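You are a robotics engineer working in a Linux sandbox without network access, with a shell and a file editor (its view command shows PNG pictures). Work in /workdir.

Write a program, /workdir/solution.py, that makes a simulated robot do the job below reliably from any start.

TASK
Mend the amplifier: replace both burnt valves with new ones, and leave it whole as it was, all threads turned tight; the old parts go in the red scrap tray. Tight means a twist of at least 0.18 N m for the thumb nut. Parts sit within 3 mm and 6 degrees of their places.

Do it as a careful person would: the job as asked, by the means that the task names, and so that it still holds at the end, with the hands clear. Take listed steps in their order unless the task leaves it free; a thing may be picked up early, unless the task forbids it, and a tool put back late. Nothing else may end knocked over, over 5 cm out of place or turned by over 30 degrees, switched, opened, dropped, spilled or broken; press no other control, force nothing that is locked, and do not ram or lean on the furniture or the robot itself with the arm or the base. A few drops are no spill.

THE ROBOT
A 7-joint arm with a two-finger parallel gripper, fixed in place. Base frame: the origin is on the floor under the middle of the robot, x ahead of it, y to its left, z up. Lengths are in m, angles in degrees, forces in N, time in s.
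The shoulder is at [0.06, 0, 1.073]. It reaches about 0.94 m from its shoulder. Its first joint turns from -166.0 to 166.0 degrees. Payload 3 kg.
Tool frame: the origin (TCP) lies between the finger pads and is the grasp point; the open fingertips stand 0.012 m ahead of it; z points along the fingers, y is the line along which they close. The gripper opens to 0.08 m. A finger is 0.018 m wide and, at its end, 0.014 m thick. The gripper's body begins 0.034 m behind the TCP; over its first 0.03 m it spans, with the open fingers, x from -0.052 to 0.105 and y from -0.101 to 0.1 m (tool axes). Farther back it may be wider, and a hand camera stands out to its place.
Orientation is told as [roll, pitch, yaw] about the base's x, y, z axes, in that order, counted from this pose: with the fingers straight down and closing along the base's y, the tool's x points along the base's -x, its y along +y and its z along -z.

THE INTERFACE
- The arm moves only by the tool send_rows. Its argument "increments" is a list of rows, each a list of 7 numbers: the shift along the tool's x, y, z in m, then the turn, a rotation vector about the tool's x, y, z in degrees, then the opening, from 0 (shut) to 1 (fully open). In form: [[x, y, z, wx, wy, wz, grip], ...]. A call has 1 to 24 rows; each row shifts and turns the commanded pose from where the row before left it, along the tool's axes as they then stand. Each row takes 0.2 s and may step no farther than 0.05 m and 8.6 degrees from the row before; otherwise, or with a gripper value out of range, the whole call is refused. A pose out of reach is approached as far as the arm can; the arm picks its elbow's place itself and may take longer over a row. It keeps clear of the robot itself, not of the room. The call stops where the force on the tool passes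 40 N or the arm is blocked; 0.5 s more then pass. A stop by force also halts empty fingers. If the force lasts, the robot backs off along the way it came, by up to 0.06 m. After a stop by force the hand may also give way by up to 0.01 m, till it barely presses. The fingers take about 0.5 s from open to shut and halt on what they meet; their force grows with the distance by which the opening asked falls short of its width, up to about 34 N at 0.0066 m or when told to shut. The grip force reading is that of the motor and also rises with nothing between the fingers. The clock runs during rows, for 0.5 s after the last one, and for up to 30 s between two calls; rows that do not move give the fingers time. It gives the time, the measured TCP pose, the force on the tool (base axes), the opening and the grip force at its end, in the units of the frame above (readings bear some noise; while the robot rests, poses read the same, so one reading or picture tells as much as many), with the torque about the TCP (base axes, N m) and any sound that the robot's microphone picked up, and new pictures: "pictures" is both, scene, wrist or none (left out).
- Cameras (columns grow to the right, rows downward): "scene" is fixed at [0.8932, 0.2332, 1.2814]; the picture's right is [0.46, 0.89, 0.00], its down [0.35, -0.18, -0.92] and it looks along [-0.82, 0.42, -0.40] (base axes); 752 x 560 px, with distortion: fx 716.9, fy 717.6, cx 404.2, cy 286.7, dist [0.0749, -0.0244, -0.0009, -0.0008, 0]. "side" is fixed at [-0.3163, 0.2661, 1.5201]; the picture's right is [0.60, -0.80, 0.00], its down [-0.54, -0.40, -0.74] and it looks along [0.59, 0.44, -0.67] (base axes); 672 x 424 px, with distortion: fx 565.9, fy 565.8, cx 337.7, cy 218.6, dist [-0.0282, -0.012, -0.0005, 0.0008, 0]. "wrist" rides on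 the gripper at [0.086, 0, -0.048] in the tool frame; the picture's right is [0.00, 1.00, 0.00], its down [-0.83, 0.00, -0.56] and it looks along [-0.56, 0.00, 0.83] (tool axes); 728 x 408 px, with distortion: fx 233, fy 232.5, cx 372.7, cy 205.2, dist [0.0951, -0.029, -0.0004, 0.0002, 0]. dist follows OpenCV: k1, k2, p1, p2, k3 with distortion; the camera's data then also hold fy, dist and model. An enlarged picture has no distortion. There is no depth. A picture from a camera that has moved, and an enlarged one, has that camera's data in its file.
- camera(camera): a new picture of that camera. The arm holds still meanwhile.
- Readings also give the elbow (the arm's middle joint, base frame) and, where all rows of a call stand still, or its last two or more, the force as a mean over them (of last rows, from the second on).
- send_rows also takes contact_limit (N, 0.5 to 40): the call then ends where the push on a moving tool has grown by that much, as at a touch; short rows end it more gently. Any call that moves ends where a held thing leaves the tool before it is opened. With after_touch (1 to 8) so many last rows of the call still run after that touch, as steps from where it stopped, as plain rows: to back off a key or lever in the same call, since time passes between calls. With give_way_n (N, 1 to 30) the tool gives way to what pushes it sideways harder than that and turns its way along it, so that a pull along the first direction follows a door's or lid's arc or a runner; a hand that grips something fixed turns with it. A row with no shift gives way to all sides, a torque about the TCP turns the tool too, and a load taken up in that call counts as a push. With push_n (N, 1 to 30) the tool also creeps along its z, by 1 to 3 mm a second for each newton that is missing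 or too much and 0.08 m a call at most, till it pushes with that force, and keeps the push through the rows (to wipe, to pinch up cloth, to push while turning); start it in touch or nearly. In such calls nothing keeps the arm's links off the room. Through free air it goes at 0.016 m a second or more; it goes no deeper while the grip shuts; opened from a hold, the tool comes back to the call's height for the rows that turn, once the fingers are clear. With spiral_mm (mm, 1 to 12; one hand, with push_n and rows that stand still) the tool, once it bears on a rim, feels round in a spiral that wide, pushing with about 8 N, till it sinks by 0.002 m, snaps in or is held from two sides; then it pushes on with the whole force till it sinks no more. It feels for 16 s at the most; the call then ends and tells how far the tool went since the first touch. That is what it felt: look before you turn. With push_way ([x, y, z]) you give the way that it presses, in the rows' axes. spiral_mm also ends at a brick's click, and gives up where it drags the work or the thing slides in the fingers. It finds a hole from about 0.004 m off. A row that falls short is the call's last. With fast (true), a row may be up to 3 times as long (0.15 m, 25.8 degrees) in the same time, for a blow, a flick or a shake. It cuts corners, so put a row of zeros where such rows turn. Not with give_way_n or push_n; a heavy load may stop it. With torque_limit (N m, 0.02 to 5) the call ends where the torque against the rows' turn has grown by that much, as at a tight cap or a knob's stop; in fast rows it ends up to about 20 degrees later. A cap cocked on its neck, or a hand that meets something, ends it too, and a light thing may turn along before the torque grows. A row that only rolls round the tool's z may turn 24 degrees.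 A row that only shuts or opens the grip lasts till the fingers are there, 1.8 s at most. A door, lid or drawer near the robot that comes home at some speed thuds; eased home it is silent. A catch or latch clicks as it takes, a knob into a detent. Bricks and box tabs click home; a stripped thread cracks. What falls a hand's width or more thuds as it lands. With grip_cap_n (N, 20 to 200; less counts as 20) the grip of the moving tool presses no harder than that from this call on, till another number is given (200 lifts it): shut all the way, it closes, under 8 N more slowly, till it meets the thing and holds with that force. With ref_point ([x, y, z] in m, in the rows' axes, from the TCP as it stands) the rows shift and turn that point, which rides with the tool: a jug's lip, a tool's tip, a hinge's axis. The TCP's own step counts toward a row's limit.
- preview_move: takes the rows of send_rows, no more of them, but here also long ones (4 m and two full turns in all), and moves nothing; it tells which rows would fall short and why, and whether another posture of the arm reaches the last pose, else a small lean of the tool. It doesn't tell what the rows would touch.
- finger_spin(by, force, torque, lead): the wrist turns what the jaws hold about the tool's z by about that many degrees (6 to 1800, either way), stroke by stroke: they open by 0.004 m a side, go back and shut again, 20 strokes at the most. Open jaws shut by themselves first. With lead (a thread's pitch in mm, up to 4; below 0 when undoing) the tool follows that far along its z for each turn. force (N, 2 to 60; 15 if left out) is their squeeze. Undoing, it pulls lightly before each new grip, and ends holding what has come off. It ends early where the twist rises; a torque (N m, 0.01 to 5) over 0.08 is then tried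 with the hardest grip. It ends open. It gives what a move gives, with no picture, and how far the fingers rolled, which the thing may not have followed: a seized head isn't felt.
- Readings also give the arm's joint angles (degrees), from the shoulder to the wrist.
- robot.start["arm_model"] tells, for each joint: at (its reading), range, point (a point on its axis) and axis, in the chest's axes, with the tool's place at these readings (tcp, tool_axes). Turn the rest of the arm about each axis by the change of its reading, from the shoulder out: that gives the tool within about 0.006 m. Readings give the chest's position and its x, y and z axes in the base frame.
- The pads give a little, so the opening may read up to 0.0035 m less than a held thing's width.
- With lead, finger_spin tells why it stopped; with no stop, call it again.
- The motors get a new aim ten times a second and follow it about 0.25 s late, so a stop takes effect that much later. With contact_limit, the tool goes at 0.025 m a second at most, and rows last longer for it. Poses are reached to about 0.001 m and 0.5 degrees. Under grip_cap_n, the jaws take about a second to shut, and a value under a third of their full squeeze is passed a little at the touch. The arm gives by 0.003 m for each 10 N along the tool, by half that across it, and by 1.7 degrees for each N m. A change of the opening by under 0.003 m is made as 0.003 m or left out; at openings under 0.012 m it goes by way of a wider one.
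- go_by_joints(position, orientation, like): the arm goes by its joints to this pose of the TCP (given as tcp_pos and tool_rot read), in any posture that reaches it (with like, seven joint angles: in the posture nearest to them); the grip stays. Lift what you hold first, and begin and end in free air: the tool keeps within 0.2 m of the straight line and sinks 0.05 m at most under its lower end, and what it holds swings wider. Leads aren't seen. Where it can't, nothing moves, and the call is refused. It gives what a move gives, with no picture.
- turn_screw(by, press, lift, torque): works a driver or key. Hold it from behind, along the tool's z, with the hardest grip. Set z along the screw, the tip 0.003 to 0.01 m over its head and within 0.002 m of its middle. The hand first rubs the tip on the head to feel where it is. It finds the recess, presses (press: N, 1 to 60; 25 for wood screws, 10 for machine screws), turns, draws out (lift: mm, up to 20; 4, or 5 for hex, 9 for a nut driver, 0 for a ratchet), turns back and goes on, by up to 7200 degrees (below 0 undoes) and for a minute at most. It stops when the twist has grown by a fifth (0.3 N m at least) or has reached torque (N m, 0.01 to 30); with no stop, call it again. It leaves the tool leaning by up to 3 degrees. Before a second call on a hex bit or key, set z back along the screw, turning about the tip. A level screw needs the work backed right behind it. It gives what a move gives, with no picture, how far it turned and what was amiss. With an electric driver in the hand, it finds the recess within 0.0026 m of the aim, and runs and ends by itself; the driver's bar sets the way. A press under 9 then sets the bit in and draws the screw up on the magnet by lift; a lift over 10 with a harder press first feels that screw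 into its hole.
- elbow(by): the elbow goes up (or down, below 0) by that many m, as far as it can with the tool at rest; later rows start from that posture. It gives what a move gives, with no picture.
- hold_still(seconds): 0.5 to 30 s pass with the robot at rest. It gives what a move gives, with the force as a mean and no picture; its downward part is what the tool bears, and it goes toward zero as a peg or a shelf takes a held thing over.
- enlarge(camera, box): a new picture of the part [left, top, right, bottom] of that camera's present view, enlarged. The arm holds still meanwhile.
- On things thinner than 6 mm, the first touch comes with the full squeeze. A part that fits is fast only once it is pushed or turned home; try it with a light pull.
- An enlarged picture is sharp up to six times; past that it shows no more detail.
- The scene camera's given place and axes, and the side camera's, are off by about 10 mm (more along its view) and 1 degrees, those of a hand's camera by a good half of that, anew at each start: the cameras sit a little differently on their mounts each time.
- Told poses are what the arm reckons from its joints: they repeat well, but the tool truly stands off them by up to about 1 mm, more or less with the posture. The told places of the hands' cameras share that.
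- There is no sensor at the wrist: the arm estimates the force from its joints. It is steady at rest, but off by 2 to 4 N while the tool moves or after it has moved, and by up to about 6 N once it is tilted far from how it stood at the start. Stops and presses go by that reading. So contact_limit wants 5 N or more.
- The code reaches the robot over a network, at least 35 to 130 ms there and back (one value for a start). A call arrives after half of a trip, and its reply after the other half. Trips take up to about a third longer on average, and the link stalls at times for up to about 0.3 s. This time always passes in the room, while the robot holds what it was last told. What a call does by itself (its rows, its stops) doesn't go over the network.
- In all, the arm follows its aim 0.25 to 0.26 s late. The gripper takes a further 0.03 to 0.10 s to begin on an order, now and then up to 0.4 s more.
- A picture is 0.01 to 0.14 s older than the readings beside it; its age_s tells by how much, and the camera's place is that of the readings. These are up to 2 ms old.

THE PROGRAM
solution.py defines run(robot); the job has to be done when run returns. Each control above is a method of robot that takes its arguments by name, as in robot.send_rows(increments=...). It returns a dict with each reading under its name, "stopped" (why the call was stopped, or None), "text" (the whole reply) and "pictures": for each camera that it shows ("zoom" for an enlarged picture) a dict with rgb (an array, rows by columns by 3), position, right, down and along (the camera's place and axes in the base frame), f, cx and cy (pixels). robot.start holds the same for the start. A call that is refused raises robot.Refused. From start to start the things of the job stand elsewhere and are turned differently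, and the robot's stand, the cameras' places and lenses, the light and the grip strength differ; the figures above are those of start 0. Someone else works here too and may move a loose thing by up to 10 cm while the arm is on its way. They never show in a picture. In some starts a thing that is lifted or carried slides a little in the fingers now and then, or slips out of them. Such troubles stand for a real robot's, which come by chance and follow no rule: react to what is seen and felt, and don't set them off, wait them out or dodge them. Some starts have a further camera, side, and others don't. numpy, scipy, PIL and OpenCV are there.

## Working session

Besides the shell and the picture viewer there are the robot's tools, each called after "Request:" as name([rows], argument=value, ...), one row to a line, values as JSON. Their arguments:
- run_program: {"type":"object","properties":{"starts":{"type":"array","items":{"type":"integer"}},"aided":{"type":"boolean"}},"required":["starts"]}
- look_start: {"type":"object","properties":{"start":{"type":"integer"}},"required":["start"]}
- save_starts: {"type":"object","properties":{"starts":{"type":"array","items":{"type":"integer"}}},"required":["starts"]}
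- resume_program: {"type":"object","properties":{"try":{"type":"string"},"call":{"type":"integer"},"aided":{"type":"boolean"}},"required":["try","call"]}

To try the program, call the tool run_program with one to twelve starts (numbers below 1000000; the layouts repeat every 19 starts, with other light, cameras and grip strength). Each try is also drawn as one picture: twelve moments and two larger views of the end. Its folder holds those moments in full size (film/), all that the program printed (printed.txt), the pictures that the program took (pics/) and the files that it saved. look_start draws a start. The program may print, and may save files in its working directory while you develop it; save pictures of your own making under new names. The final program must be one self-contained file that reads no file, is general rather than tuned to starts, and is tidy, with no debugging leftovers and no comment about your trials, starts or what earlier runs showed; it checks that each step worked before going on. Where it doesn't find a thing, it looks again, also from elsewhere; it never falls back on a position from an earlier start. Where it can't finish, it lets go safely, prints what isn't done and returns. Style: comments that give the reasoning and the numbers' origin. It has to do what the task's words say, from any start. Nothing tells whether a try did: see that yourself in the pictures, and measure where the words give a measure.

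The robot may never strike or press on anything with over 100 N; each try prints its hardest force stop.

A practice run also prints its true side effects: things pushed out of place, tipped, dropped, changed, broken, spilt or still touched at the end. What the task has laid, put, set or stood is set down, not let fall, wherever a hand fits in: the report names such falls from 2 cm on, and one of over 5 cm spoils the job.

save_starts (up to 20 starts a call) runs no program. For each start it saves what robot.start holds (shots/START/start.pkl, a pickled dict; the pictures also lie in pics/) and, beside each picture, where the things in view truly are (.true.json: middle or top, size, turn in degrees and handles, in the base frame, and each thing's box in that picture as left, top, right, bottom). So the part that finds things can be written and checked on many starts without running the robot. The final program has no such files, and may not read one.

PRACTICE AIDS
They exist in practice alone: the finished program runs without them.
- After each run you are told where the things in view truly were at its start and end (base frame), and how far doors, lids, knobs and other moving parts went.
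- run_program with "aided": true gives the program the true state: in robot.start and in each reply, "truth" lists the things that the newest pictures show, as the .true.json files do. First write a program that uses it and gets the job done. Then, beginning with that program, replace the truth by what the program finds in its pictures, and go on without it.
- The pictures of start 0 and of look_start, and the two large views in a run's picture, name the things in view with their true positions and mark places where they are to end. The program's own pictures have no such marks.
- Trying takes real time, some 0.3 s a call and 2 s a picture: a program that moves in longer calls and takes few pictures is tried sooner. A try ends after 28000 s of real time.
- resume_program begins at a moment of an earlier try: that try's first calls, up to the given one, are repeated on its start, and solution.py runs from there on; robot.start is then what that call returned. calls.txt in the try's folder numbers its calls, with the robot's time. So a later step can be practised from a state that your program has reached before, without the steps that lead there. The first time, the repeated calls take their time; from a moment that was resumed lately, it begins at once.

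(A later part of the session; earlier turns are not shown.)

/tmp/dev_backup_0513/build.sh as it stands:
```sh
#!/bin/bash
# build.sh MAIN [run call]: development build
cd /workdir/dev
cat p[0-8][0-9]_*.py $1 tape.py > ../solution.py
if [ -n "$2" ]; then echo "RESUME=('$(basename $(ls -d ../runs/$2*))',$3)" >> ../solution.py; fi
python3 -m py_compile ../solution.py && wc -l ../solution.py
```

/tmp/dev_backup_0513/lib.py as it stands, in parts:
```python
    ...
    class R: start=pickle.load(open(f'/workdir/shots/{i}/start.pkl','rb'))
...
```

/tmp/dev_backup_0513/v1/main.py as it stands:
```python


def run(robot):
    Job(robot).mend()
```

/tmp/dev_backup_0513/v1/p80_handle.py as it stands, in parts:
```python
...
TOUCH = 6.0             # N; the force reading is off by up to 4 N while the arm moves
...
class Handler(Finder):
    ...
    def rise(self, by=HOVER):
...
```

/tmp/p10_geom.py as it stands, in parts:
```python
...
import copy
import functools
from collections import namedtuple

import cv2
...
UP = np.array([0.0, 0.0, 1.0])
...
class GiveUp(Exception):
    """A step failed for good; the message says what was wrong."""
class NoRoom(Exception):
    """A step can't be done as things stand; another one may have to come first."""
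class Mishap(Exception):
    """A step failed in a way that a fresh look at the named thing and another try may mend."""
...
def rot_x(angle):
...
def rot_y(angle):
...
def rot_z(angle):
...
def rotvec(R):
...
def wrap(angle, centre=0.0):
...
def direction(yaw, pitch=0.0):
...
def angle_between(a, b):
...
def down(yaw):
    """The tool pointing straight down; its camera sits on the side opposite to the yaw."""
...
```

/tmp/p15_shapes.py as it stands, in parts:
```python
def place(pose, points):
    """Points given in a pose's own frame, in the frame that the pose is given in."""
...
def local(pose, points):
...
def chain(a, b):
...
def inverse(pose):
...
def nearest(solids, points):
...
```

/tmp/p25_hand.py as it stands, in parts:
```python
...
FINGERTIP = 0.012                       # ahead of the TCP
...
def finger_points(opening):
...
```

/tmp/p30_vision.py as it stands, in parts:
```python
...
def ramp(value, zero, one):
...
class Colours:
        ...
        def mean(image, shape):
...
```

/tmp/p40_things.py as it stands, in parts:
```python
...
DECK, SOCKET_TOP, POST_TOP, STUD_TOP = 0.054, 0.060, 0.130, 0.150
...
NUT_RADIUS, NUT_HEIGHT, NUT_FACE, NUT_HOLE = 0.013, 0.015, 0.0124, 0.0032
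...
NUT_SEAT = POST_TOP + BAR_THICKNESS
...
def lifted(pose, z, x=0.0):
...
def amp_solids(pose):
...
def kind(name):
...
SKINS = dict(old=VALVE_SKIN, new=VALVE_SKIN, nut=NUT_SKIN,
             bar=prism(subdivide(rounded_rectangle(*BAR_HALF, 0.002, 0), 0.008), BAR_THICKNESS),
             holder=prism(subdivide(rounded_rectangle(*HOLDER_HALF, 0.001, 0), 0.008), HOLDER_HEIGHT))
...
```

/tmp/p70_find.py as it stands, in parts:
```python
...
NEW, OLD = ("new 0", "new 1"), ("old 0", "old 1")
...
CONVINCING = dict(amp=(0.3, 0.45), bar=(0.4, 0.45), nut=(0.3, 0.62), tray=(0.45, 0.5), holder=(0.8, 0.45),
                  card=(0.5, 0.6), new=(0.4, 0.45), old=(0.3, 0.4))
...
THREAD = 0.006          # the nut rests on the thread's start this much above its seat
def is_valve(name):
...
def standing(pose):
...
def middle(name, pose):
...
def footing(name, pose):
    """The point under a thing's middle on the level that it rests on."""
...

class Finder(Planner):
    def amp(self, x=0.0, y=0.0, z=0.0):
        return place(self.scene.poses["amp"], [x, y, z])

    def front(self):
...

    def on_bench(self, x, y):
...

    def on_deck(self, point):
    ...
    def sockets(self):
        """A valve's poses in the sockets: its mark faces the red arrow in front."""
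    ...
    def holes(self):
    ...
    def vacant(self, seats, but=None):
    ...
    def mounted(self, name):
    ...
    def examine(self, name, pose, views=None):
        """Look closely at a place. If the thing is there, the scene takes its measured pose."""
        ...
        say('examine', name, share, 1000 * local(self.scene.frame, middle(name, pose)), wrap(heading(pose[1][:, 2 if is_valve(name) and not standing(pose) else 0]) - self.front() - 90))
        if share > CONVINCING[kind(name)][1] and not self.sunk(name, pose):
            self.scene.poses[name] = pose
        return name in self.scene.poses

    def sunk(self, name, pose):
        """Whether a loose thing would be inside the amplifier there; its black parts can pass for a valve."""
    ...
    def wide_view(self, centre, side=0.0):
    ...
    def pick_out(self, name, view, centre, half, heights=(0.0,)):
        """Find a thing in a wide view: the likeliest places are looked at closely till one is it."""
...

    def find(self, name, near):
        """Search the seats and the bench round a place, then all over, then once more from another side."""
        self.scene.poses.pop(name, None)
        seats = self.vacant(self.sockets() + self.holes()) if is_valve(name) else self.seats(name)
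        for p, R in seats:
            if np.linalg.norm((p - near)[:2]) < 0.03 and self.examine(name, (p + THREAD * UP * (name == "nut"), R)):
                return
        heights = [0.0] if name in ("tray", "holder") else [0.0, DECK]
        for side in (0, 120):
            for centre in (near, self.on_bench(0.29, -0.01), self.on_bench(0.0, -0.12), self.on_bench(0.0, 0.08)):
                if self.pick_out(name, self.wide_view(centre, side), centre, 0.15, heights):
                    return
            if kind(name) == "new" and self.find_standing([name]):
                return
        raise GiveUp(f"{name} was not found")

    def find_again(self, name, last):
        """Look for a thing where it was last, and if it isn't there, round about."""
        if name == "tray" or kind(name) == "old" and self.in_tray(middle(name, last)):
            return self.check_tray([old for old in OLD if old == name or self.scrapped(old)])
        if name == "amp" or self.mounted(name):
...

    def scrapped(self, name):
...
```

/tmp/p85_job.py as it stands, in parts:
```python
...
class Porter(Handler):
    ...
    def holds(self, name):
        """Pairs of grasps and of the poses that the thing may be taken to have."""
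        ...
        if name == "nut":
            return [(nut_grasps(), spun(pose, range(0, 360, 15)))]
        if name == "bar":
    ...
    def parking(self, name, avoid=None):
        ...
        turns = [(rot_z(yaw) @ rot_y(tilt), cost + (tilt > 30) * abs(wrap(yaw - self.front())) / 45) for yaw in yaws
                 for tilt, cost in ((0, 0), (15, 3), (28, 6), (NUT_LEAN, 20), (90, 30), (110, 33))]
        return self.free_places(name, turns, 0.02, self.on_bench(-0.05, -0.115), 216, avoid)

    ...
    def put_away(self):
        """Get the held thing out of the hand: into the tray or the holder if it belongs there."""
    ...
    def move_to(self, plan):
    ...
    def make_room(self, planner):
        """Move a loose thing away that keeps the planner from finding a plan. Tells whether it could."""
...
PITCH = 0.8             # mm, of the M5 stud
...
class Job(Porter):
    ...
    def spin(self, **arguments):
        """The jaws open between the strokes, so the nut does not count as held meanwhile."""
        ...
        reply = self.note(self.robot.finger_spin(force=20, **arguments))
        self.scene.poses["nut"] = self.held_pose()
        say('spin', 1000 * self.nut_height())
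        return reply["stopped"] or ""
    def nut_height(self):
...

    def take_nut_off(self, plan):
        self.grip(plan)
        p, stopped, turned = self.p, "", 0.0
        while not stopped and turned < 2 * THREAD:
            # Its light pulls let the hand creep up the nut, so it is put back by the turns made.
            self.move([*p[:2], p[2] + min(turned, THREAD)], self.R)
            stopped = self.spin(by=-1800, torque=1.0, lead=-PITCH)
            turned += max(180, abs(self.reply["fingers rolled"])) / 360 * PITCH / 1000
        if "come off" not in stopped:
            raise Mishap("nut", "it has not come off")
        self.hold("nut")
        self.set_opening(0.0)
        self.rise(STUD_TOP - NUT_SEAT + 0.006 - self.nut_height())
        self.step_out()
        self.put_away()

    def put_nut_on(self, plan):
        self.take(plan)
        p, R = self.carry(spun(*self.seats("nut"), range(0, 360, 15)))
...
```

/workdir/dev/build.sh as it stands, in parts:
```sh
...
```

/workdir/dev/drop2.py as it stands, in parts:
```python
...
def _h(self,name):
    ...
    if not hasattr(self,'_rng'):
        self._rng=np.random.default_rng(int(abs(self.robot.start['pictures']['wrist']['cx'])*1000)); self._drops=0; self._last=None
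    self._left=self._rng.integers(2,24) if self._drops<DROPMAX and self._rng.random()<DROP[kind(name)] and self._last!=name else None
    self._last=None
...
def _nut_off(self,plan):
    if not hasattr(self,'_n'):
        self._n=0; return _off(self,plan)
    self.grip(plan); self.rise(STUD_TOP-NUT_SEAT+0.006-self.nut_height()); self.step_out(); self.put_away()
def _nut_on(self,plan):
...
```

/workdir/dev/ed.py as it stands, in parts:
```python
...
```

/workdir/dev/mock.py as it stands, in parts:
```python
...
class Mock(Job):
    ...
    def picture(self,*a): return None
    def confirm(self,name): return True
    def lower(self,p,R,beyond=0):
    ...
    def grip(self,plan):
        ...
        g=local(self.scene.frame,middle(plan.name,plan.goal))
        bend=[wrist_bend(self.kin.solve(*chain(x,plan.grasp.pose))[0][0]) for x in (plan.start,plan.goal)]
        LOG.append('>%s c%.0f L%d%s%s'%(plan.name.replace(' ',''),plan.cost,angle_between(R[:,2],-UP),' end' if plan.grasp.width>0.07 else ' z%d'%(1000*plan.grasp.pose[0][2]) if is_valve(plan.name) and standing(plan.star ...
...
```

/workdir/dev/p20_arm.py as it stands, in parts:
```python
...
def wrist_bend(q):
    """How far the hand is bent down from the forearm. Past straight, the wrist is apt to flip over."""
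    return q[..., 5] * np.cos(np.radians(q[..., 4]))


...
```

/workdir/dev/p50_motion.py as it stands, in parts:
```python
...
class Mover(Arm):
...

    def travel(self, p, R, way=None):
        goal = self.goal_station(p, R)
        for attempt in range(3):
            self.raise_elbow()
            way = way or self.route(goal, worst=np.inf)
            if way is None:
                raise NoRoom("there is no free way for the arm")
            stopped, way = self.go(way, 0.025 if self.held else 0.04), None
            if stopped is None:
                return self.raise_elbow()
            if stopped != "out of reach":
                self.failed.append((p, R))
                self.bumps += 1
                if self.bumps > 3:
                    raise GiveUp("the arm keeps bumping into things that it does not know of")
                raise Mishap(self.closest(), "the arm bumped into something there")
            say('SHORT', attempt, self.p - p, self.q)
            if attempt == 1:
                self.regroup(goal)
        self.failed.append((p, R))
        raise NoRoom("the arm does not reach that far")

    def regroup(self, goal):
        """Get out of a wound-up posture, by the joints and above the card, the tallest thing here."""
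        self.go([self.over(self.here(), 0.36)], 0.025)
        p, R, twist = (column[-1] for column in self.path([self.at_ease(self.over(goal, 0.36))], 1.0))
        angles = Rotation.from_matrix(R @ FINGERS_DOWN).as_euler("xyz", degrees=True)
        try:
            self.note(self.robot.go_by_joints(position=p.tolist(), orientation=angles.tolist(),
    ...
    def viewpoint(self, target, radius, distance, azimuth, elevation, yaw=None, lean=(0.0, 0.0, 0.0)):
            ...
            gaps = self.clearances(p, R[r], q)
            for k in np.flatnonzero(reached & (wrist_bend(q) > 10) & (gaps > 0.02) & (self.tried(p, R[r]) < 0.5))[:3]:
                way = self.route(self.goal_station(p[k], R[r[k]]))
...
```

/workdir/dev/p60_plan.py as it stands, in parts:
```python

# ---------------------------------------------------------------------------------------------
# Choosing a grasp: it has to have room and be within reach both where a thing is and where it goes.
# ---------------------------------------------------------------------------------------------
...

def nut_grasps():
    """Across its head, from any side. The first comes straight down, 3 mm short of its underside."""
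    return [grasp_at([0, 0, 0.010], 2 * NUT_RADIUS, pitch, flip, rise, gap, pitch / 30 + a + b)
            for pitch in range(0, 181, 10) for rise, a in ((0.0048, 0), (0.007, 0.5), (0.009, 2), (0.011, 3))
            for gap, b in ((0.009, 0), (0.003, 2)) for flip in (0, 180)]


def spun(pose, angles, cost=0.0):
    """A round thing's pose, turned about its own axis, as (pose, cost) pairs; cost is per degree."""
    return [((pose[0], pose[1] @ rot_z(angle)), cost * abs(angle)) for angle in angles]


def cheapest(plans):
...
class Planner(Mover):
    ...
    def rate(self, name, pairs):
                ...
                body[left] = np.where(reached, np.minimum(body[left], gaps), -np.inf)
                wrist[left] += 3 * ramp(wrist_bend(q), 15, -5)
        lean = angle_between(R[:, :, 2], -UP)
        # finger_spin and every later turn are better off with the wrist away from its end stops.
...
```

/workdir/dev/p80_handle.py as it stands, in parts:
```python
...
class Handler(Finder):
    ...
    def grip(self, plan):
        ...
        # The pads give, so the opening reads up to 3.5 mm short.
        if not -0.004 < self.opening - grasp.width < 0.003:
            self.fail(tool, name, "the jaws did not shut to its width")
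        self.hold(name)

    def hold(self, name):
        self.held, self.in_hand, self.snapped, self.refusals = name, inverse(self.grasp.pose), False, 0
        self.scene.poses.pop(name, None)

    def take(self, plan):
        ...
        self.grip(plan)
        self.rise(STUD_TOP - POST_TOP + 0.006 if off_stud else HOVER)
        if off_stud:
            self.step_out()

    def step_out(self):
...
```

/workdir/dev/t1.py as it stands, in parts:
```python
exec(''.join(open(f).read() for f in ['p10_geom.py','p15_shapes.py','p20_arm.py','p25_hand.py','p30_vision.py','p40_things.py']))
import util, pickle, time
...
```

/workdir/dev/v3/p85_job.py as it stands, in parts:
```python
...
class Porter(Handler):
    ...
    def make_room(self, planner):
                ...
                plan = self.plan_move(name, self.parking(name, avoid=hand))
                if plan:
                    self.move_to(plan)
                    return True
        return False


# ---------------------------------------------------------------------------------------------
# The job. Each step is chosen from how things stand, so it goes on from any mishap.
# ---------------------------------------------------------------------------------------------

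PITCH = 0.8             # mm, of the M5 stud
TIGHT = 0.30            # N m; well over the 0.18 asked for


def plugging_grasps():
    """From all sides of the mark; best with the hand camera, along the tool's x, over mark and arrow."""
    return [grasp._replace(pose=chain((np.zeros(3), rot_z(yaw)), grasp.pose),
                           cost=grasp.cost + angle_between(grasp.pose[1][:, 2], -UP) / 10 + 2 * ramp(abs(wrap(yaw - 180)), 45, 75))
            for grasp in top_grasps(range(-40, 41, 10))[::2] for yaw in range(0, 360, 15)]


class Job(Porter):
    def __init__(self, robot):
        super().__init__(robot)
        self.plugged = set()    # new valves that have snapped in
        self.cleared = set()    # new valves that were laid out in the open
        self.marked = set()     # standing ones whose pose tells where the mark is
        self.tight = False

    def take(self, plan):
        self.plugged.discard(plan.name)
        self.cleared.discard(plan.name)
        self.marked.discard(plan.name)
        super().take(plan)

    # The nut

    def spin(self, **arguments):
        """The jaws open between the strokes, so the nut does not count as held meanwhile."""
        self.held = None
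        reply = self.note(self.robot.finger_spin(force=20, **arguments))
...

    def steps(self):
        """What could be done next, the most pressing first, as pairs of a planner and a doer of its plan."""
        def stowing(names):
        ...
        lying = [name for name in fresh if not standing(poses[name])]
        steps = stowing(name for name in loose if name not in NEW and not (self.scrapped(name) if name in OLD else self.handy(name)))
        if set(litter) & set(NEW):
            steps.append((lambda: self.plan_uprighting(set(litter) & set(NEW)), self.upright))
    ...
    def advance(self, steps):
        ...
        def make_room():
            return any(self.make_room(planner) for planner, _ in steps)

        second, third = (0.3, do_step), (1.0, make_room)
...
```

```bash
cd /workdir/dev; python3 - <<'E'
from ed import *
sub('p60_plan.py','''                wrist[left] += 3 * ramp(wrist_bend(q), 15, -5)
''','''                ahead, aside = wrist_bend(q)
                wrist[left] += ramp(ahead, 15, -5) * (1 + np.abs(aside) / 10)
''')
sub('p20_arm.py','''    """How far the hand is bent down from the forearm. Past straight, the wrist is apt to flip over."""
    return q[..., 5] * np.cos(np.radians(q[..., 4]))
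''','''    """How far the hand is bent down from the forearm, and how far aside.

    Bent up past straight, the wrist is apt to flip over, and the more so if it is bent aside too.
    """
    return q[..., 5] * np.cos(np.radians(q[..., 4])), q[..., 5] * np.sin(np.radians(q[..., 4]))
''')
sub('p50_motion.py','(wrist_bend(q) > 10)','(wrist_bend(q)[0] > 10)')
sub('mock.py','''[0][0]) for x in (plan.start,plan.goal)]''','''[0][0])[0] for x in (plan.start,plan.goal)]''')
between('p50_motion.py','''    def travel(self, p, R, way=None):''','''    def regroup(self, goal):''','''    def travel(self, p, R, way=None):
        goal = self.goal_station(p, R)
        for attempt in range(3):
            if attempt == 2:
                self.regroup(goal)
            self.raise_elbow()
            way = way or self.route(goal, worst=40.0)
            if way is None:
                continue
            places, turns, _ = self.path(way, 0.025 if self.held else 0.04)
            stopped, way = self.pass_through(places, turns), None
            if stopped is None:
                return self.raise_elbow()
            if stopped != "out of reach":
                self.failed.append((p, R))
                self.bumps += 1
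                if self.bumps > 3:
                    raise GiveUp("the arm keeps bumping into things that it does not know of")
                raise Mishap(self.closest(), "the arm bumped into something there")
            say('SHORT', attempt, self.p - p, self.q)
            # A joint is at its stop; a few rows back along the way free it.
            at = np.argmin(np.linalg.norm(places - self.p, axis=1) + np.linalg.norm(rotvec(turns @ self.R.T), axis=1) / 200)
            back = slice(max(0, at - 6), at)
            self.go([self.station(*pose, self.q) for pose in zip(places[back][::-1], turns[back][::-1])], 0.04)
        self.failed.append((p, R))
        raise NoRoom("the arm finds no way there")

''')
E
grep -n "def station" -A5 p20_arm.py
```

```text
122:    def station(self, p, R, q):
123-        """A pose as seven numbers that can be blended: place, lean, and the yaw as joint 7 is wound."""
124-        lean, twist = lean_and_twist(R)
125-        return np.array([*p, *lean, wrap(twist, self.kin.azimuth(p) - q[6])])
126-
127-    def here(self):
```

```bash
cd /workdir/dev; python3 - <<'E'
from ed import *
sub('p20_arm.py','''place, lean, and the yaw as joint 7 is wound."""''','''place, lean, and the yaw as the wrist is wound."""''')
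sub('p20_arm.py','''wrap(twist, self.kin.azimuth(p) - q[6])])''','''wrap(twist, self.kin.azimuth(p) - q[6] - q[4] * np.cos(np.radians(q[5])))])''')
# nut off
between('p85_job.py','''    def take_nut_off(self, plan):''','''    def put_nut_on(self, plan):''','''    def take_nut_off(self, plan):
        self.grip(plan)
        p, stopped, turned = self.p, "", 0.0
        while "come off" not in stopped:
            if turned > 2 * THREAD:
                raise Mishap("nut", "it has not come off")
            if turned:      # the light pulls let the hand creep up the nut, so it is put back by the turns made
                self.open_jaws()
                self.move([*p[:2], p[2] + min(turned, THREAD)], self.R)
            stopped = self.spin(by=-1800, torque=1.0, lead=-PITCH)
            turned += max(360, abs(self.reply["fingers rolled"])) / 360 * PITCH / 1000
        self.hold("nut")
        self.set_opening(0.0)
        self.lift(STUD_TOP - NUT_SEAT + 0.009 - self.nut_height())
        self.step_out()
        self.put_away()

''')
sub('p80_handle.py','''        self.rise(STUD_TOP - POST_TOP + 0.006 if off_stud else HOVER)
        if off_stud:
            self.step_out()
''','''        self.lift(STUD_TOP - POST_TOP + 0.006 if off_stud else HOVER)
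        if off_stud:
            self.step_out()

    def lift(self, by):
        """Raise the held thing. None weighs 2 N, so with a pull of 12 it is caught and would drag others along."""
        p, before, name = self.p, self.force[2], self.held
        self.rise(by)
        if self.force[2] < min(before, 0.0) - 12:
            self.move(p, step=0.012)
            self.release((p, self.R))
            self.doubted["amp"] = self.scene.poses["amp"]
            raise Mishap(name, "it is caught")
''')
E
grep -h -A3 "grip_ca=40" ../runs/02[2-6]*/log.txt | grep "send_r [1-5]r t" | grep -o " F \[[-0-9, ]*\] Tz [-0-9.]* o 0.0[2-7]" | awk -F'[][,]' '{print $4+0}' | sort -n | uniq -c | tr '\n' ';'
```

```text
      1 -5;      4 -4;     20 -3;     96 -2;    116 -1;     93 0;     25 1;      6 2;
```

```bash
cd /workdir/dev; cat moved.py | head -30; ls ../runs/031_start4; W=200 ./lg 031_start4 | grep -A14 "amp again" | tail -22 | cut -c1-200
```

```text
from lib import *
# true places of resting loose things, listed whenever one appears somewhere new (amp frame, mm)
for run in sys.argv[1:]:
    t=read_tape(run); seen={}; amp=None; last=t[0][2]; out=[]
    for n,(name,k,r) in enumerate(t):
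        if name not in('camera','enlarge') and 'tcp_pos' in r: last=r
        for x in r.get('truth') or []:
            if x['name']=='retainer bar' and amp is None: amp=(np.array(x['centre'])-0.134*UP,rot_z(x['yaw']))
    for n,(name,k,r) in enumerate(t):
        if name not in('camera','enlarge') and 'tcp_pos' in r: last=r
        for x in r.get('truth') or []:
            nm=x['name']
            if nm not in('scrap tray','valve holder','power valve','burnt valve','thumb nut','retainer bar','amplifier chassis'): continue
            c=np.array(x['centre'])
            if last['grasp_force']>10 and np.linalg.norm(c-last['tcp_pos'])<0.04: continue
            if not any(np.linalg.norm(c-d)<0.003 for d in seen.get(nm,[])):
                seen.setdefault(nm,[]).append(c)
                if n>30 or len(seen[nm])>(2 if 'valve' in nm[-5:] else 1): out.append('#%d %s %s y%d t%d'%(n,nm.replace('power valve','new').replace('burnt valve','old').split()[-1],np.round(1000*local(amp,c)).astype(int).tolist(),wrap(x['yaw']-heading(amp[1][:,0])),x['tilt']))
    print(run,' | '.join(out).replace(', ',','))
calls.txt
film
film.png
log.txt
pics
printed.txt
solution.py
tape.pkl
@121 PLAN nut 0.0004 [0.0,0.0,14.8] [0.0,0.0,-1.0] 26.0 goal [0.1903,-0.026,151.8538]
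@123 confirm nut 0.9583 [-0.4023,0.411,-0.0615] -0.0
@124 lower [0.1997,0.0944,-0.433]
#128 send_r 7r t389 [0.4715,0.4568,0.905] [-2,-1,80] F [9,6,-4] Tz -0.16 o 0.023 38 q [30,24,19,114,-13,42,-23] stopped in row 3: the force on the tool passed its limit at 46 N (the readings are from 
@128 MISHAP bar: the arm bumped into something there
#129 send_r 11r t390 [0.4762,0.4763,0.9594] [-2,-1,79] F [2,1,-1] Tz -0.16 o 0.0 29 q [30,22,21,108,-11,50,-23] stopped in row 3: the held thing left the tool heard: thud,thud,thud
@129 MISHAP nut: it slipped out of the fingers
@134 amp again 0.195 [-3.1044,5.0244,-0.0197] [-0.0,0.0007,12.9595]
@140 GIVEUP the amplifier was not found again Traceback (most recent call last):
@140   File "solution.py",line 2339,in run
@140     job.mend()
@140     ~~~~~~~~^^
@140   File "solution.py",line 2309,in mend
@140     self.look_again()
@140     ~~~~~~~~~~~~~~~^^
@140   File "solution.py",line 2297,in look_again
@140     self.find_again(name,self.doubted[name])
@140     ~~~~~~~~~~~~~~~^^^^^^^^^^^^^^^^^^^^^^^^^^
@140   File "solution.py",line 1684,in find_again
@140     self.find_amp_again()
@140     ~~~~~~~~~~~~~~~~~~~^^
@140   File "solution.py",line 1556,in find_amp_again
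```

```bash
cd /workdir/dev; for f in p*.py; do diff -q $f v3/$f; done; grep -n "def lift\b\|def lift(\|def follow\|def wrist_bend\|def pass_through\|def drag" p*.py; ./build.sh main.py; python3 moved.py $(cd ../runs; ls -d 02[2-4]* | head -24) 2>&1 | grep -o "^0[0-9_a-z]*\|#[0-9]* \(tray\|holder\|chassis\) [^|]*" | tr '\n' ' ' | fold -w 200
```

```text
Files p20_arm.py and v3/p20_arm.py differ
Files p50_motion.py and v3/p50_motion.py differ
Files p60_plan.py and v3/p60_plan.py differ
Files p80_handle.py and v3/p80_handle.py differ
Files p85_job.py and v3/p85_job.py differ
p20_arm.py:6:def wrist_bend(q):
p20_arm.py:73:    def follow(self, q, p, R):
p20_arm.py:140:    def pass_through(self, p, R, **options):
p80_handle.py:76:    def lift(self, by):
2444 ../solution.py
022_start39 022_start42 022_start43 022_start44 022_start45 022_start46 022_start47 #194 holder [284,66,12] y-9 t0  #270 holder [281,70,12] y-9 t0  022_start48 023_start57 #192 holder [30,-144,12] y90
 t0  023_start58 023_start59 023_start60 #184 tray [274,-139,16] y-5 t0  023_start69 #164 holder [285,53,20] y-1 t7  #165 holder [286,53,12] y-1 t0  #184 holder [301,4,12] y-180 t0  023_start72 #204 h
older [239,23,57] y2 t0  #205 holder [330,21,58] y17 t0  #207 holder [331,21,40] y16 t0  #208 holder [330,22,12] y17 t0  024_start77 024_start80 024_start81 024_start82 024_start84 024_start85 024_sta
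rt86 024_start88 #182 holder [275,50,57] y1 t0  #183 holder [299,5,57] y1 t0  #185 holder [299,5,12] y1 t0  024_start90 024_start94 
```

```bash
cd /workdir/dev; python3 - <<'E'
from ed import *
sub('p85_job.py','''        self.scene.poses["nut"] = self.held_pose()
''','''        self.scene.poses["nut"] = lifted(*self.seats("nut"), np.clip(self.nut_height(), 0, THREAD))
''')
between('p60_plan.py','''def nut_grasps():''','''def spun(pose''','''def nut_grasps():
    """Across its head, from any side, with the pads at least 4 mm past its widest part.

    The first comes straight down, 3 mm short of its underside.
    """
    return [grasp_at([0, 0, 0.010], 2 * NUT_RADIUS, pitch, flip, rise, gap, pitch / 30 + a + b)
            for pitch in range(0, 181, 10) for rise, a in ((0.0048, 0), (0.007, 0.5), (0.009, 2), (0.011, 3))
            for gap, b in ((0.009, 0), (0.003, 2)) for flip in (0, 180)
            if FINGERTIP - rise + 0.005 * abs(direction(pitch)[0]) > 0.004]


''')
between('p70_find.py','''    def find(self, name, near):''','''    def find_again(self''','''    def find(self, name, near):
        """Search the seats and the bench round a place, then all over, then once more from another side."""
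        self.scene.poses.pop(name, None)
        seats = self.vacant(self.sockets() + self.holes()) if is_valve(name) else self.seats(name)

        def on_a_seat(low, high):
            return any(self.examine(name, lifted(seat, THREAD * (name == "nut"))) for seat in seats
                       if low <= np.linalg.norm((seat[0] - near)[:2]) < high)

        def on_a_level(centre, side):
            heights = [0.0] if name in ("tray", "holder") else [0.0, DECK]
            return self.pick_out(name, self.wide_view(centre, side), centre, 0.15, heights)

        centres = self.on_bench(0.29, -0.01), self.on_bench(0.0, -0.12), self.on_bench(0.0, 0.08)
        if not (on_a_seat(0.0, 0.03) or on_a_level(near, 0) or on_a_seat(0.03, np.inf)
                or any(on_a_level(centre, 0) for centre in centres)
                or any(on_a_level(centre, 120) for centre in (near, *centres))):
            raise GiveUp(f"{name} was not found")

''')
sub('p70_find.py','''        if share > CONVINCING[kind(name)][1] and not self.sunk(name, pose):
''','''        refuted = any(np.linalg.norm(middle(name, pose) - point) < 0.008 for point in self.refuted)
        if share > CONVINCING[kind(name)][1] and not refuted and not self.sunk(name, pose):
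''')
sub('p70_find.py','''class Finder(Planner):
''','''class Finder(Planner):
    refuted = ()            # places where a thing was seen, but the jaws then shut on nothing

''')
sub('p80_handle.py','''        if not -0.004 < self.opening - grasp.width < 0.003:
''','''        if not -0.004 < self.opening - grasp.width < 0.003:
            if self.opening < 0.002 and self.tried(tool[0][None], tool[1][None])[0] + self.refusals > 0.5:
                self.refuted += (middle(name, before),)
''')
E
grep -n "find_standing" p*.py
```

```text
p70_find.py:318:    def find_standing(self, names):
p70_find.py:336:        self.find_standing(NEW)
```

```bash
cd /workdir/dev; python3 - <<'E'
from ed import *
sub('p70_find.py','''        refuted = any(np.linalg.norm(middle(name, pose) - point) < 0.008 for point in self.refuted)
''','''        refuted = sum(np.linalg.norm(middle(name, pose) - point) < 0.008 for point in self.misses) > 1
''')
sub('p70_find.py','''    refuted = ()            # places where a thing was seen, but the jaws then shut on nothing
''','''    misses = ()             # where the jaws have shut on nothing; twice outweighs what a picture shows
''')
sub('p80_handle.py','''        if not -0.004 < self.opening - grasp.width < 0.003:
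            if self.opening < 0.002 and self.tried(tool[0][None], tool[1][None])[0] + self.refusals > 0.5:
                self.refuted += (middle(name, before),)
''','''        if not -0.004 < self.opening - grasp.width < 0.003:
            self.misses += (middle(name, before),) * (self.opening < 0.002)
''')
sub('p80_handle.py','''        self.held, self.in_hand, self.snapped, self.refusals = name, inverse(self.grasp.pose), False, 0
''','''        self.held, self.in_hand = name, inverse(self.grasp.pose)
        self.snapped, self.refusals, self.misses = False, 0, ()
''')
# drag
sub('p85_job.py','''                if plan:
                    self.move_to(plan)
                    return True
        return False

''','''                if plan:
                    self.move_to(plan)
                    return True
        return False

    def plan_dragging(self, name):
        """The tool's pose with its shut fingertips on top of a thing, and a shift into the open; or None."""
        pose = self.scene.poses[name]
        skin, solids = place(pose, SKINS[kind(name)]), self.scene.solids(name, "bench")
        solids.append(lambda points: local(self.scene.frame, points)[..., 1] - self.scene.edge - 0.03)
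        if self.on_deck(middle(name, pose)):        # it has to stay up there, and the deck is no obstacle
            solids = solids + [lambda points: 0.008 - amp_solids(self.scene.poses["amp"])[0](points - DECK / 2 * UP)]
            skin = skin[skin[:, 2] > self.scene.bench + DECK + 0.004]
        shifts = np.array([length * direction(yaw) for length in (0.02, 0.04) for yaw in range(0, 360, 30)])
        room = nearest(solids, skin + np.linspace(0, 1, 5)[:, None, None, None] * shifts[:, None]).min(2)
        gain = np.where(room.min(0) > min(room[0, 0], 0.002) - 0.001, room[-1] - room[0], 0.0)
        upper = place(pose, SKINS[kind(name)])
        upper = upper[upper[:, 2] > upper[:, 2].max() - 0.006]
        spots = 0.7 * upper[::max(1, len(upper) // 12)] + 0.3 * upper.mean(0)
        starts = [(spot, rot_z(yaw)) for spot in spots for yaw in range(0, 360, 30)]
        pairs = [(start, touch) for start in starts for touch in fingertip_touches()]
        costs = self.rate(name, pairs) + [touch.cost + 50 * np.linalg.norm(p - upper.mean(0)) for (p, _), touch in pairs]
        best = [pairs[k] for k in np.argsort(costs)[:40] if np.isfinite(costs[k])]
        for k in np.argsort(-gain)[:4]:
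            if best and gain[k] > 0.005:
                ends = self.rate(name, [((p + shifts[k], R), touch) for (p, R), touch in best])
                if np.isfinite(ends).any():
                    start, touch = best[np.argmax(np.isfinite(ends))]
                    return chain(start, touch.pose), shifts[k]
        return None

    def drag_out(self, name):
        """Where the jaws can't get round a thing, the pads' rubber draws it over the wood. Tells whether it could."""
        plan = self.plan_dragging(name)
        if plan:
            (p, R), shift = plan
            say('DRAG', name, 1000 * local(self.scene.frame, p), R[:, 2], 1000 * shift @ self.scene.frame[1])
            self.asked_opening = 0.0
            self.travel(p + HOVER * UP, R)
            self.failed.append((p, R))      # should it not follow, the next try touches it elsewhere
            if self.lower(p, R, beyond=0.008) < 0.012:
                self.shift(shift, step=0.004, push_n=TOUCH, push_way=(self.R.T @ -UP).tolist())
            self.rise()
            self.doubted[name] = self.scene.poses[name] = chain((shift, np.eye(3)), self.scene.poses[name])
        return bool(plan)

''')
sub('p60_plan.py','''def spun(pose''','''def fingertip_touches():
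    """The shut fingertips, flat or with one edge on a point."""
    touches = []
    for lean, cost in [(np.eye(3), 0)] + [(about(angle), abs(angle) / 15) for about in (rot_x, rot_y) for angle in (20, 40)]:
        R = lean @ down(0)
        tips = finger_points(0.0).reshape(-1, 3) @ R.T
        touches.append(Grasp((-tips[tips[:, 2] < tips[:, 2].min() + 0.0005].mean(0), R), 0.0, 0.0, cost))
    return touches


def spun(pose''')
sub('p85_job.py','''        steps = stowing(name for name in loose if name not in NEW and not (self.scrapped(name) if name in OLD else self.handy(name)))
''','''        steps = stowing(self.strays())
''')
sub('p85_job.py','''    def steps(self):
''','''    def strays(self):
        """The parts that have come off the amplifier, but do not lie as they should."""
        return [name for name in ("nut", "bar", *OLD)
                if not (self.mounted(name) or (self.scrapped(name) if name in OLD else self.handy(name)))]

    def steps(self):
''')
sub('p85_job.py','''            return any(self.make_room(planner) for planner, _ in steps)
''','''            stuck = self.strays() + [name for name in NEW if self.caution < 1 and not standing(self.scene.poses[name])]
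            return any(self.make_room(planner) for planner, _ in steps) or any(map(self.drag_out, stuck))
''')
E
cat > t64.py <<'E'
from mock import *
# things dropped in awkward places: what does the planner do?
def case(i,name,xy,R,level=0.0,stage=1):
    def change(j):
        s=j.survey
        def survey():
            s(); f=j.scene.frame; P=j.scene.poses
            P['nut']=resting('nut',place(f,[-0.05,-0.16,0]),np.eye(3))
            if name!='nut': P['bar']=resting('bar',place(f,[-0.14,-0.14,0]),f[1]@rot_z(90))
            P[name]=resting(kind(name),place(f,[*xy,level]),f[1]@R)
        j.survey=survey
        adv=j.advance
        def advance(steps):
            if not j.strays(): raise GiveUp('recovered')
            adv(steps)
        j.advance=advance
    print(name,xy,end=': '); mock(i,change); print('   ',[l for l in LOG if l.startswith('DRAG')])
C=[(1,'nut',(0.109,-0.052),rot_z(170)@rot_y(42)),(2,'nut',(0.022,-0.070),rot_y(180)),(3,'bar',(0.0,-0.085),np.eye(3)),(4,'bar',(-0.04,-0.074),np.eye(3)),
   (5,'nut',(0.08,-0.052),rot_z(0)@rot_y(90)),(6,'nut',(0.0,-0.024),rot_z(0)@rot_y(90),DECK),(7,'nut',(0.01,0.03),rot_y(180),DECK),(8,'bar',(0.0,0.036),np.eye(3),DECK),(9,'nut',(0.07,0.03),rot_z(90)@rot_y(90),DECK),(10,'old 0',(0.0,-0.075),rot_z(15)@rot_y(92))]
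for k in map(int,sys.argv[1:]): case(*C[k])
E
sed -i 's/    def confirm(self,name): return True/    def confirm(self,name): return True\n    def sunk(self,*a): return False/' mock.py
time ./mk t64.py 0 1 2 3 4 5 6 7 8 9 | cut -c1-420
```

```text
nut (0.109, -0.052): 1 FAIL recovered 14s 37calls >bar c3 L0 >old0 c4 L29 z44 >old1 c4 L39 z44 B11/83
    ['DRAG nut [112.81, -57.29, 35.35] [0.0, 0.0, -1.0] [-10.35, -38.64, 0.0]']
bar (0.0, -0.085): 3 FAIL the hand has no room for the next step 52s 58calls >old0 c4 L39 z44 >old1 c6 L29 z44 B8/52 FAST26
    ['DRAG bar [-2.79, -96.87, 20.0] [0.0, 0.0, -1.0] [-14.14, -14.14, 0.0]', 'DRAG new 0 [266.26, 14.38, 43.53] [0.0, 0.0, -1.0] [14.14, -14.14, 0.0]', 'DRAG new 0 [280.89, 0.32, 43.53] [0.0, 0.0, -1.0] [38.64, -10.35, 0.0]', 'DRAG new 1 [346.52, 72.55, 42.53] [0.0, 0.0, -1.0] [38.64, 10.35, 0.0]', 'DRAG new 0 [320.02, -9.94, 43.53] [0.0, 0.0, -1.0] [19.32, 5.18, 0.0]']
nut (0.08, -0.052): 5 FAIL recovered 23s 57calls >bar c3 L0 >old0 c4 L29 z44 >old1 c4 L19 z44 >nut c40 L14 B4/25 >nut c13 L19 B9/23
    ['DRAG nut [83.5, -56.55, 36.43] [0.0, 0.0, -1.0] [10.35, -38.64, 0.0]']
nut (0.01, 0.03): 7 FAIL the hand has no room for the next step 49s 38calls >bar c3 L0 >old0 c4 L39 z44 >old1 c5 L19 z44
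    ['DRAG new 0 [352.16, 54.45, 41.27] [0.0, 0.0, -1.0] [38.64, 10.35, 0.0]']
nut (0.07, 0.03): 9 FAIL recovered 19s 53calls >bar c3 L0 >old0 c4 L39 z44 >old1 c4 L19 z44 >nut c37 L0 ! >nut c13 L19 B9/23
    []
nut (0.022, -0.07): 2 FAIL recovered 18s 35calls >nut c55 L20 B2/-1 >nut c34 L9 >nut c15 L29 B-16/3
    []
bar (-0.04, -0.074): 4 FAIL the hand has no room for the next step 32s 42calls >old0 c4 L39 z44 >old1 c5 L29 z50
    ['DRAG new 0 [-34.71, -98.05, 42.53] [0.0, 0.0, -1.0] [10.35, -38.64, 0.0]', 'DRAG new 0 [-24.62, -136.92, 42.53] [0.0, 0.0, -1.0] [19.32, -5.18, 0.0]', 'DRAG new 1 [343.13, 91.32, 44.25] [0.64, -0.0, -0.77] [28.28, 28.28, 0.0]']
nut (0.0, -0.024): 6 FAIL the hand has no room for the next step 153s 103calls >bar c3 L0 >old0 c4 L39 z44 >old1 c5 L19 z44 FAST21 FAST23 MISS1 FAST23
    ['DRAG new 0 [294.56, -4.43, 42.53] [0.0, 0.0, -1.0] [-38.64, -10.35, 0.0]', 'DRAG new 1 [374.25, 121.31, 42.53] [0.0, 0.0, -1.0] [10.35, 38.64, 0.0]', 'DRAG new 1 [384.7, 160.44, 42.53] [0.0, 0.0, -1.0] [-5.18, 19.32, 0.0]', 'DRAG new 1 [385.11, 179.19, 41.03] [0.0, 0.0, -1.0] [10.35, 38.64, 0.0]', 'DRAG new 1 [394.29, 211.44, 41.27] [0.0, 0.0, -1.0] [28.28, 28.28, 0.0]', 'DRAG new 1 [411.69, 254.89, 46.76] [0.0
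bar (0.0, 0.036): 8 FAIL the hand has no room for the next step 34s 42calls >old0 c3 L39 z50 >old1 c4 L29 z44
    ['DRAG new 0 [317.86, 18.01, 42.53] [0.0, 0.0, -1.0] [5.18, -19.32, 0.0]', 'DRAG new 1 [365.25, 80.94, 43.38] [0.3, 0.17, -0.94] [-10.35, 38.64, 0.0]', 'DRAG new 1 [352.84, 114.08, 44.0] [0.56, 0.32, -0.77] [10.35, 38.64, 0.0]']
old 0 (0.0, -0.075): 10 FAIL recovered 20s 40calls >bar c8 L0 >old1 c4 L19 z44 >old0 c5 L8 end
    ['DRAG old 0 [-5.03, -81.32, 41.7] [0.0, 0.0, -1.0] [34.64, -20.0, 0.0]']
real	4m19.915s
user	6m13.586s
sys	0m8.095s
```

```bash
cd /workdir/dev; python3 - <<'E'
from ed import *
between('p85_job.py','''    def plan_dragging(self, name):''','''# ---------------------------------------------------------------------------------------------
# The job.''','''    def slides(self, name):
        """The poses nearby that a thing can be slid to, on its level and without meeting anything."""
        pose, frame = self.scene.poses[name], self.scene.frame
        centre = middle(name, pose)
        solids = self.scene.solids(name, "bench") + [lambda points: local(frame, points)[..., 1] - self.scene.edge - 0.03]
        ends = []
        for length, yaw, angle in itertools.product((0.02, 0.04, 0.065), range(0, 360, 30),
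                                                    range(-60, 61, 30) if name == "bar" else [0]):
            way = [chain((centre + k * length * direction(yaw), rot_z(k * angle)), (pose[0] - centre, pose[1]))
                   for k in np.linspace(0, 1, 6)]
            room = nearest(solids, np.array([place(step, SKINS[kind(name)]) for step in way]) + 0.003 * UP).min(1)
            if room.min() > min(room[0], 0.002) - 0.001 and self.on_deck(middle(name, way[-1])) == self.on_deck(centre):
                ends.append(way[-1])
        return ends

    def plan_dragging(self, name):
        """Fingertips on top of a thing, and a slide after which more of its steep grasps have room."""
        pose = self.scene.poses[name]
        steep = [grasp._replace(pose=chain(inverse(pose), chain(start, grasp.pose)), cost=grasp.cost + cost)
                 for grasps, starts in self.holds(name) for start, cost in starts for grasp in grasps
                 if angle_between(start[1] @ grasp.pose[1][:, 2], -UP) < 35]
        steep = sorted(steep, key=lambda grasp: grasp.cost)[:63:3]
        ends = [pose] + self.slides(name)
        costs = self.rate(name, [(end, grasp) for end in ends for grasp in steep]).clip(0, 20).reshape(len(ends), -1).mean(1)
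        goals = [(ends[k], costs[k]) for k in np.argsort(costs)[:12] if costs[k] < costs[0] - 2]
        top = place(pose, SKINS[kind(name)])
        top = top[top[:, 2] > top[:, 2].max() - 0.006]
        touches = [touch._replace(pose=chain(inverse(pose), touch.pose), cost=touch.cost + 50 * np.linalg.norm(offset))
                   for offset in 0.7 * (top - top.mean(0))[::max(1, len(top) // 8)]
                   for touch in fingertip_touches(top.mean(0) + offset)]
        return self.plan(name, touches, [(pose, 0)], goals)

    def drag_out(self, name):
        """Where the jaws can't get round a thing, the pads' rubber draws it over the wood. Tells whether it could."""
        plan = self.plan_dragging(name)
        if plan:
            (p, R), goal = chain(plan.start, plan.grasp.pose), chain(plan.goal, plan.grasp.pose)
            say('DRAG', name, 1000 * local(self.scene.frame, p), R[:, 2], 1000 * (goal[0] - p) @ self.scene.frame[1], rotvec(goal[1] @ R.T)[2])
            self.asked_opening = 0.0
            self.travel(p + HOVER * UP, R)
            self.failed.append((p, R))      # should the thing not follow, the next try touches it elsewhere
            self.doubted[name] = plan.start
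            if self.lower(p, R, beyond=0.008) < 0.012:
                self.doubted[name] = self.scene.poses[name] = plan.goal
                self.move([*goal[0][:2], self.p[2]], goal[1], 0.004, push_n=TOUCH, push_way=(R.T @ -UP).tolist())
            self.rise()
        return bool(plan)


''')
between('p60_plan.py','''def fingertip_touches():''','''def spun(pose''','''def fingertip_touches(point):
    """The shut fingertips on a point, flat or with one edge, at any yaw."""
    touches = []
    for about, angle in [(rot_x, 0), *itertools.product((rot_x, rot_y), (-40, -20, 20, 40))]:
        R = about(angle) @ down(0)
        tips = finger_points(0.0).reshape(-1, 3) @ R.T
        lowest = tips[tips[:, 2] < tips[:, 2].min() + 0.0005].mean(0)
        touches += [Grasp(chain((point, rot_z(yaw)), (-lowest, R)), 0.0, 0.0, abs(angle) / 15) for yaw in range(0, 360, 30)]
    return touches


''')
sub('p60_plan.py','''def fingertip_touches(point):''','''def nut_end_grasps():
    """From its top to its underside, for a nut on its side that has no room round its head."""
    poses = [chain(([0, 0, NUT_HEIGHT / 2], rot_x(90)), grasp_at([0, 0, 0], NUT_HEIGHT, rise=0.003, flip=flip).pose)
             for flip in (0, 180)]
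    return [Grasp(pose, NUT_HEIGHT, gap, cost) for pose in poses for gap, cost in ((0.007, 3), (0.003, 5))]


def fingertip_touches(point):''')
sub('p85_job.py','''[(nut_grasps(), spun(pose, range(0, 360, 15)))]''','''[(nut_grasps() + nut_end_grasps(), spun(pose, range(0, 360, 15)))]''')
sub('p85_job.py','''(90, 30), (110, 33))]''','''(90, 30), (110, 33), (180, 60))]''')
sub('p85_job.py','''self.on_bench(-0.05, -0.115), 216, avoid)''','''self.on_bench(-0.05, -0.115), 252, avoid)''')
sub('p85_job.py','''            stuck = self.strays() + [name for name in NEW if self.caution < 1 and not standing(self.scene.poses[name])]
''','''            stuck = self.strays() or [name for name in NEW if self.caution < 1 and not standing(self.scene.poses[name])]
''')
sub('p10_geom.py','import functools\n','import functools\nimport itertools\n')
E
time ./mk t64.py 0 1 2 3 4 5 6 7 8 9 | cut -c1-420
```

```text
nut (0.109, -0.052): 1 FAIL the hand has no room for the next step 17s 31calls >bar c3 L0 >old0 c4 L29 z44 >old1 c4 L39 z44 B11/83
    []
bar (0.0, -0.085): 3 FAIL recovered 10s 26calls >old0 c4 L39 z44 >old1 c6 L29 z44 B8/52
    ['DRAG bar [-2.79, -96.87, 20.0] [0.0, 0.0, -1.0] [11.63, -59.78, 0.0] -30.0']
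nut (0.08, -0.052): 5 FAIL the hand has no room for the next step 20s 31calls >bar c3 L0 >old0 c4 L29 z44 >old1 c4 L19 z44
    []
nut (0.01, 0.03): 7 FAIL the hand has no room for the next step 29s 31calls >bar c3 L0 >old0 c4 L39 z44 >old1 c5 L19 z44
    []
nut (0.07, 0.03): 9 FAIL recovered 18s 53calls >bar c3 L0 >old0 c4 L39 z44 >old1 c4 L19 z44 >nut c37 L0 ! >nut c13 L19 B9/23
    []
nut (0.022, -0.07): 2 FAIL recovered 18s 35calls >nut c55 L20 B2/-1 >nut c34 L9 >nut c15 L29 B-16/3
    []
bar (-0.04, -0.074): 4 FAIL recovered 12s 38calls >old0 c4 L39 z44 >old1 c5 L29 z50 >bar c8 L0
    ['DRAG bar [8.61, -79.48, 24.24] [0.3, -0.17, -0.94] [7.94, -86.34, 0.0] -30.0']
nut (0.0, -0.024): 6 FAIL recovered 25s 50calls >bar c3 L0 >old0 c4 L39 z44 >old1 c5 L19 z44 >nut c18 L24 B0/-23 MISS1
    ['DRAG nut [-4.08, -29.13, 93.41] [0.64, -0.0, -0.77] [38.64, -10.35, 0.0] 0.0']
bar (0.0, 0.036): 8 FAIL the hand has no room for the next step 10s 20calls >old0 c3 L39 z50 >old1 c4 L29 z44
    []
old 0 (0.0, -0.075): 10 FAIL the hand has no room for the next step 20s 20calls >bar c8 L0 >old1 c4 L19 z44
    []
real	1m37.204s
user	2m45.841s
sys	0m3.413s
```

```bash
cd /workdir/dev; python3 - <<'E'
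from ed import *
sub('p85_job.py','''        top = place(pose, SKINS[kind(name)])
''','''        say('DRAGS', name, len(steep), len(ends), costs[0], np.sort(costs)[:3])
        top = place(pose, SKINS[kind(name)])
''')
E
time ./mk t64.py 0 4 6 9 | cut -c1-420
```

```text
nut (0.109, -0.052): 1 FAIL the hand has no room for the next step 16s 31calls >bar c3 L0 >old0 c4 L29 z44 >old1 c4 L39 z44 B11/83
    ['DRAGS nut 21 19 20.0 [20.0, 20.0, 20.0]', 'DRAGS nut 21 19 20.0 [20.0, 20.0, 20.0]']
nut (0.01, 0.03): 7 FAIL the hand has no room for the next step 28s 31calls >bar c3 L0 >old0 c4 L39 z44 >old1 c5 L19 z44
    ['DRAGS nut 21 14 20.0 [20.0, 20.0, 20.0]', 'DRAGS nut 21 14 20.0 [20.0, 20.0, 20.0]']
nut (0.08, -0.052): 5 FAIL the hand has no room for the next step 19s 31calls >bar c3 L0 >old0 c4 L29 z44 >old1 c4 L19 z44
    ['DRAGS nut 21 17 20.0 [18.38, 18.4, 18.46]', 'DRAGS nut 21 17 20.0 [18.38, 18.4, 18.46]']
old 0 (0.0, -0.075): 10 FAIL the hand has no room for the next step 21s 20calls >bar c8 L0 >old1 c4 L19 z44
    ['DRAGS old 0 21 22 20.0 [20.0, 20.0, 20.0]', 'DRAGS old 0 21 22 20.0 [20.0, 20.0, 20.0]']
real	0m46.075s
user	1m19.373s
sys	0m1.718s
```

```bash
cd /workdir/dev; python3 - <<'E'
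from ed import *
between('p85_job.py','''        """Fingertips on top of a thing, and a slide after''','''        top = place(pose, SKINS[kind(name)])''','''        """Fingertips on top of a thing, and a slide after which more grasps have room. They are a sample
        of those that would do on an empty bench.
        """
        pose = self.scene.poses[name]
        sample = [grasp._replace(pose=chain(inverse(pose), chain(start, grasp.pose)))
                  for grasps, starts in self.holds(name) for start, _ in starts for grasp in grasps
                  if angle_between(start[1] @ grasp.pose[1][:, 2], -UP) < 35]
        self.scene.ignored = [other for other in self.scene.poses if other != "amp" or not self.on_deck(pose[0])]
        costs = self.rate(name, [(self.scene_free(name), grasp) for grasp in sample])
''')
E
python3 - <<'E'
import sys; sys.path.insert(0,'/workdir/dev')
from ed import *
import os; os.chdir('/workdir/dev')
between('p85_job.py','''        """Fingertips on top of a thing, and a slide after''','''        top = place(pose, SKINS[kind(name)])''','''        """Fingertips on top of a thing, and a slide after which more of its steep grasps have room."""
        pose = self.scene.poses[name]
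        floor = footing(name, pose)[2]
        tools = [(chain(start, grasp.pose), grasp) for grasps, starts in self.holds(name) for start, _ in starts for grasp in grasps]
        steep = [grasp._replace(pose=chain(inverse(pose), tool)) for tool, grasp in tools if tool[1][2, 2] < -0.8
                 and place(tool, finger_points(grasp.width + 2 * grasp.gap))[..., 2].min() > floor]
        steep, ends = steep[::len(steep) // 40 + 1], [pose] + self.slides(name)
        costs = self.rate(name, [(end, grasp) for end in ends for grasp in steep]).clip(0, 20).reshape(len(ends), -1).mean(1)
        goals = [(ends[k], costs[k]) for k in np.argsort(costs)[:12] if costs[k] < costs[0] - 1.5]
        say('DRAGS', name, len(steep), len(ends), costs[0], np.sort(costs)[:3])
''')
E
time ./mk t64.py 0 4 6 9 2 3 7 | cut -c1-420
```

```text
nut (0.109, -0.052): 1 FAIL recovered 14s 37calls >bar c3 L0 >old0 c4 L29 z44 >old1 c4 L39 z44 B11/83
    ['DRAGS nut 36 19 20.0 [13.39, 15.96, 16.0]', 'DRAG nut [112.81, -57.29, 35.35] [0.0, 0.0, -1.0] [62.79, -16.82, 0.0] 0.0']
nut (0.01, 0.03): 7 FAIL the hand has no room for the next step 27s 31calls >bar c3 L0 >old0 c4 L39 z44 >old1 c5 L19 z44
    ['DRAGS nut 37 14 20.0 [20.0, 20.0, 20.0]', 'DRAGS nut 37 14 20.0 [19.58, 20.0, 20.0]']
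bar (0.0, -0.085): 3 FAIL recovered 10s 26calls >old0 c4 L39 z44 >old1 c6 L29 z44 B8/52
    ['DRAGS bar 35 52 20.0 [11.67, 13.88, 13.89]', 'DRAG bar [-2.79, -96.87, 20.0] [0.0, 0.0, -1.0] [57.16, -42.97, 0.0] 60.0']
bar (0.0, 0.036): 8 FAIL the hand has no room for the next step 9s 20calls >old0 c3 L39 z50 >old1 c4 L29 z44
    ['DRAGS bar 35 5 20.0 [20.0, 20.0, 20.0]', 'DRAGS bar 35 5 20.0 [20.0, 20.0, 20.0]']
nut (0.08, -0.052): 5 FAIL recovered 22s 57calls >bar c3 L0 >old0 c4 L29 z44 >old1 c4 L19 z44 >nut c40 L14 B2/25 >nut c13 L19 B9/23
    ['DRAGS nut 32 17 20.0 [17.06, 17.38, 17.94]', 'DRAG nut [83.5, -56.55, 36.43] [0.0, 0.0, -1.0] [16.82, -62.79, 0.0] 0.0']
old 0 (0.0, -0.075): 10 FAIL recovered 19s 40calls >bar c8 L0 >old1 c4 L19 z44 >old0 c4 L12 B11/22
    ['DRAGS old 0 40 22 20.0 [17.48, 17.49, 17.5]', 'DRAG old 0 [-11.78, -83.13, 41.95] [0.0, 0.0, -1.0] [-0.0, -40.0, 0.0] 0.0']
bar (-0.04, -0.074): 4 FAIL recovered 11s 38calls >old0 c4 L39 z44 >old1 c5 L29 z50 >bar c8 L0
    ['DRAGS bar 35 181 20.0 [15.9, 15.91, 16.37]', 'DRAG bar [8.61, -79.48, 24.24] [0.3, -0.17, -0.94] [7.94, -86.34, 0.0] -30.0']
real	1m2.689s
user	1m52.751s
sys	0m1.896s
```

```bash
cd /workdir/dev; python3 - <<'E'
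from ed import *
for f in ('drop.py','drop2.py'):
    sub(f,"int(abs(self.robot.start['pictures']['wrist']['cx'])*1000)","int(self.robot.start['pictures']['wrist']['rgb'].sum())")
    sub(f,"integers(2,24)","integers(1,22)")
sub('drop2.py','''    if not hasattr(self,'_n'):
        self._n=0; return _off(self,plan)
    self.grip(plan); self.rise(STUD_TOP-NUT_SEAT+0.006-self.nut_height()); self.step_out(); self.put_away()''','''    if not getattr(self,'_n',0):
        self._n=1; return _off(self,plan)
    self._n=0; self.grip(plan); self.lift(STUD_TOP-NUT_SEAT+0.009-self.nut_height()); self._n=1; self.step_out(); self.put_away()''')
sub('dr','/MISHAP|GIVEUP|Error/','/MISHAP|GIVEUP|Error|DRAG |SHORT/')
E
./build.sh drop2.py
```

```text
2582 ../solution.py
```

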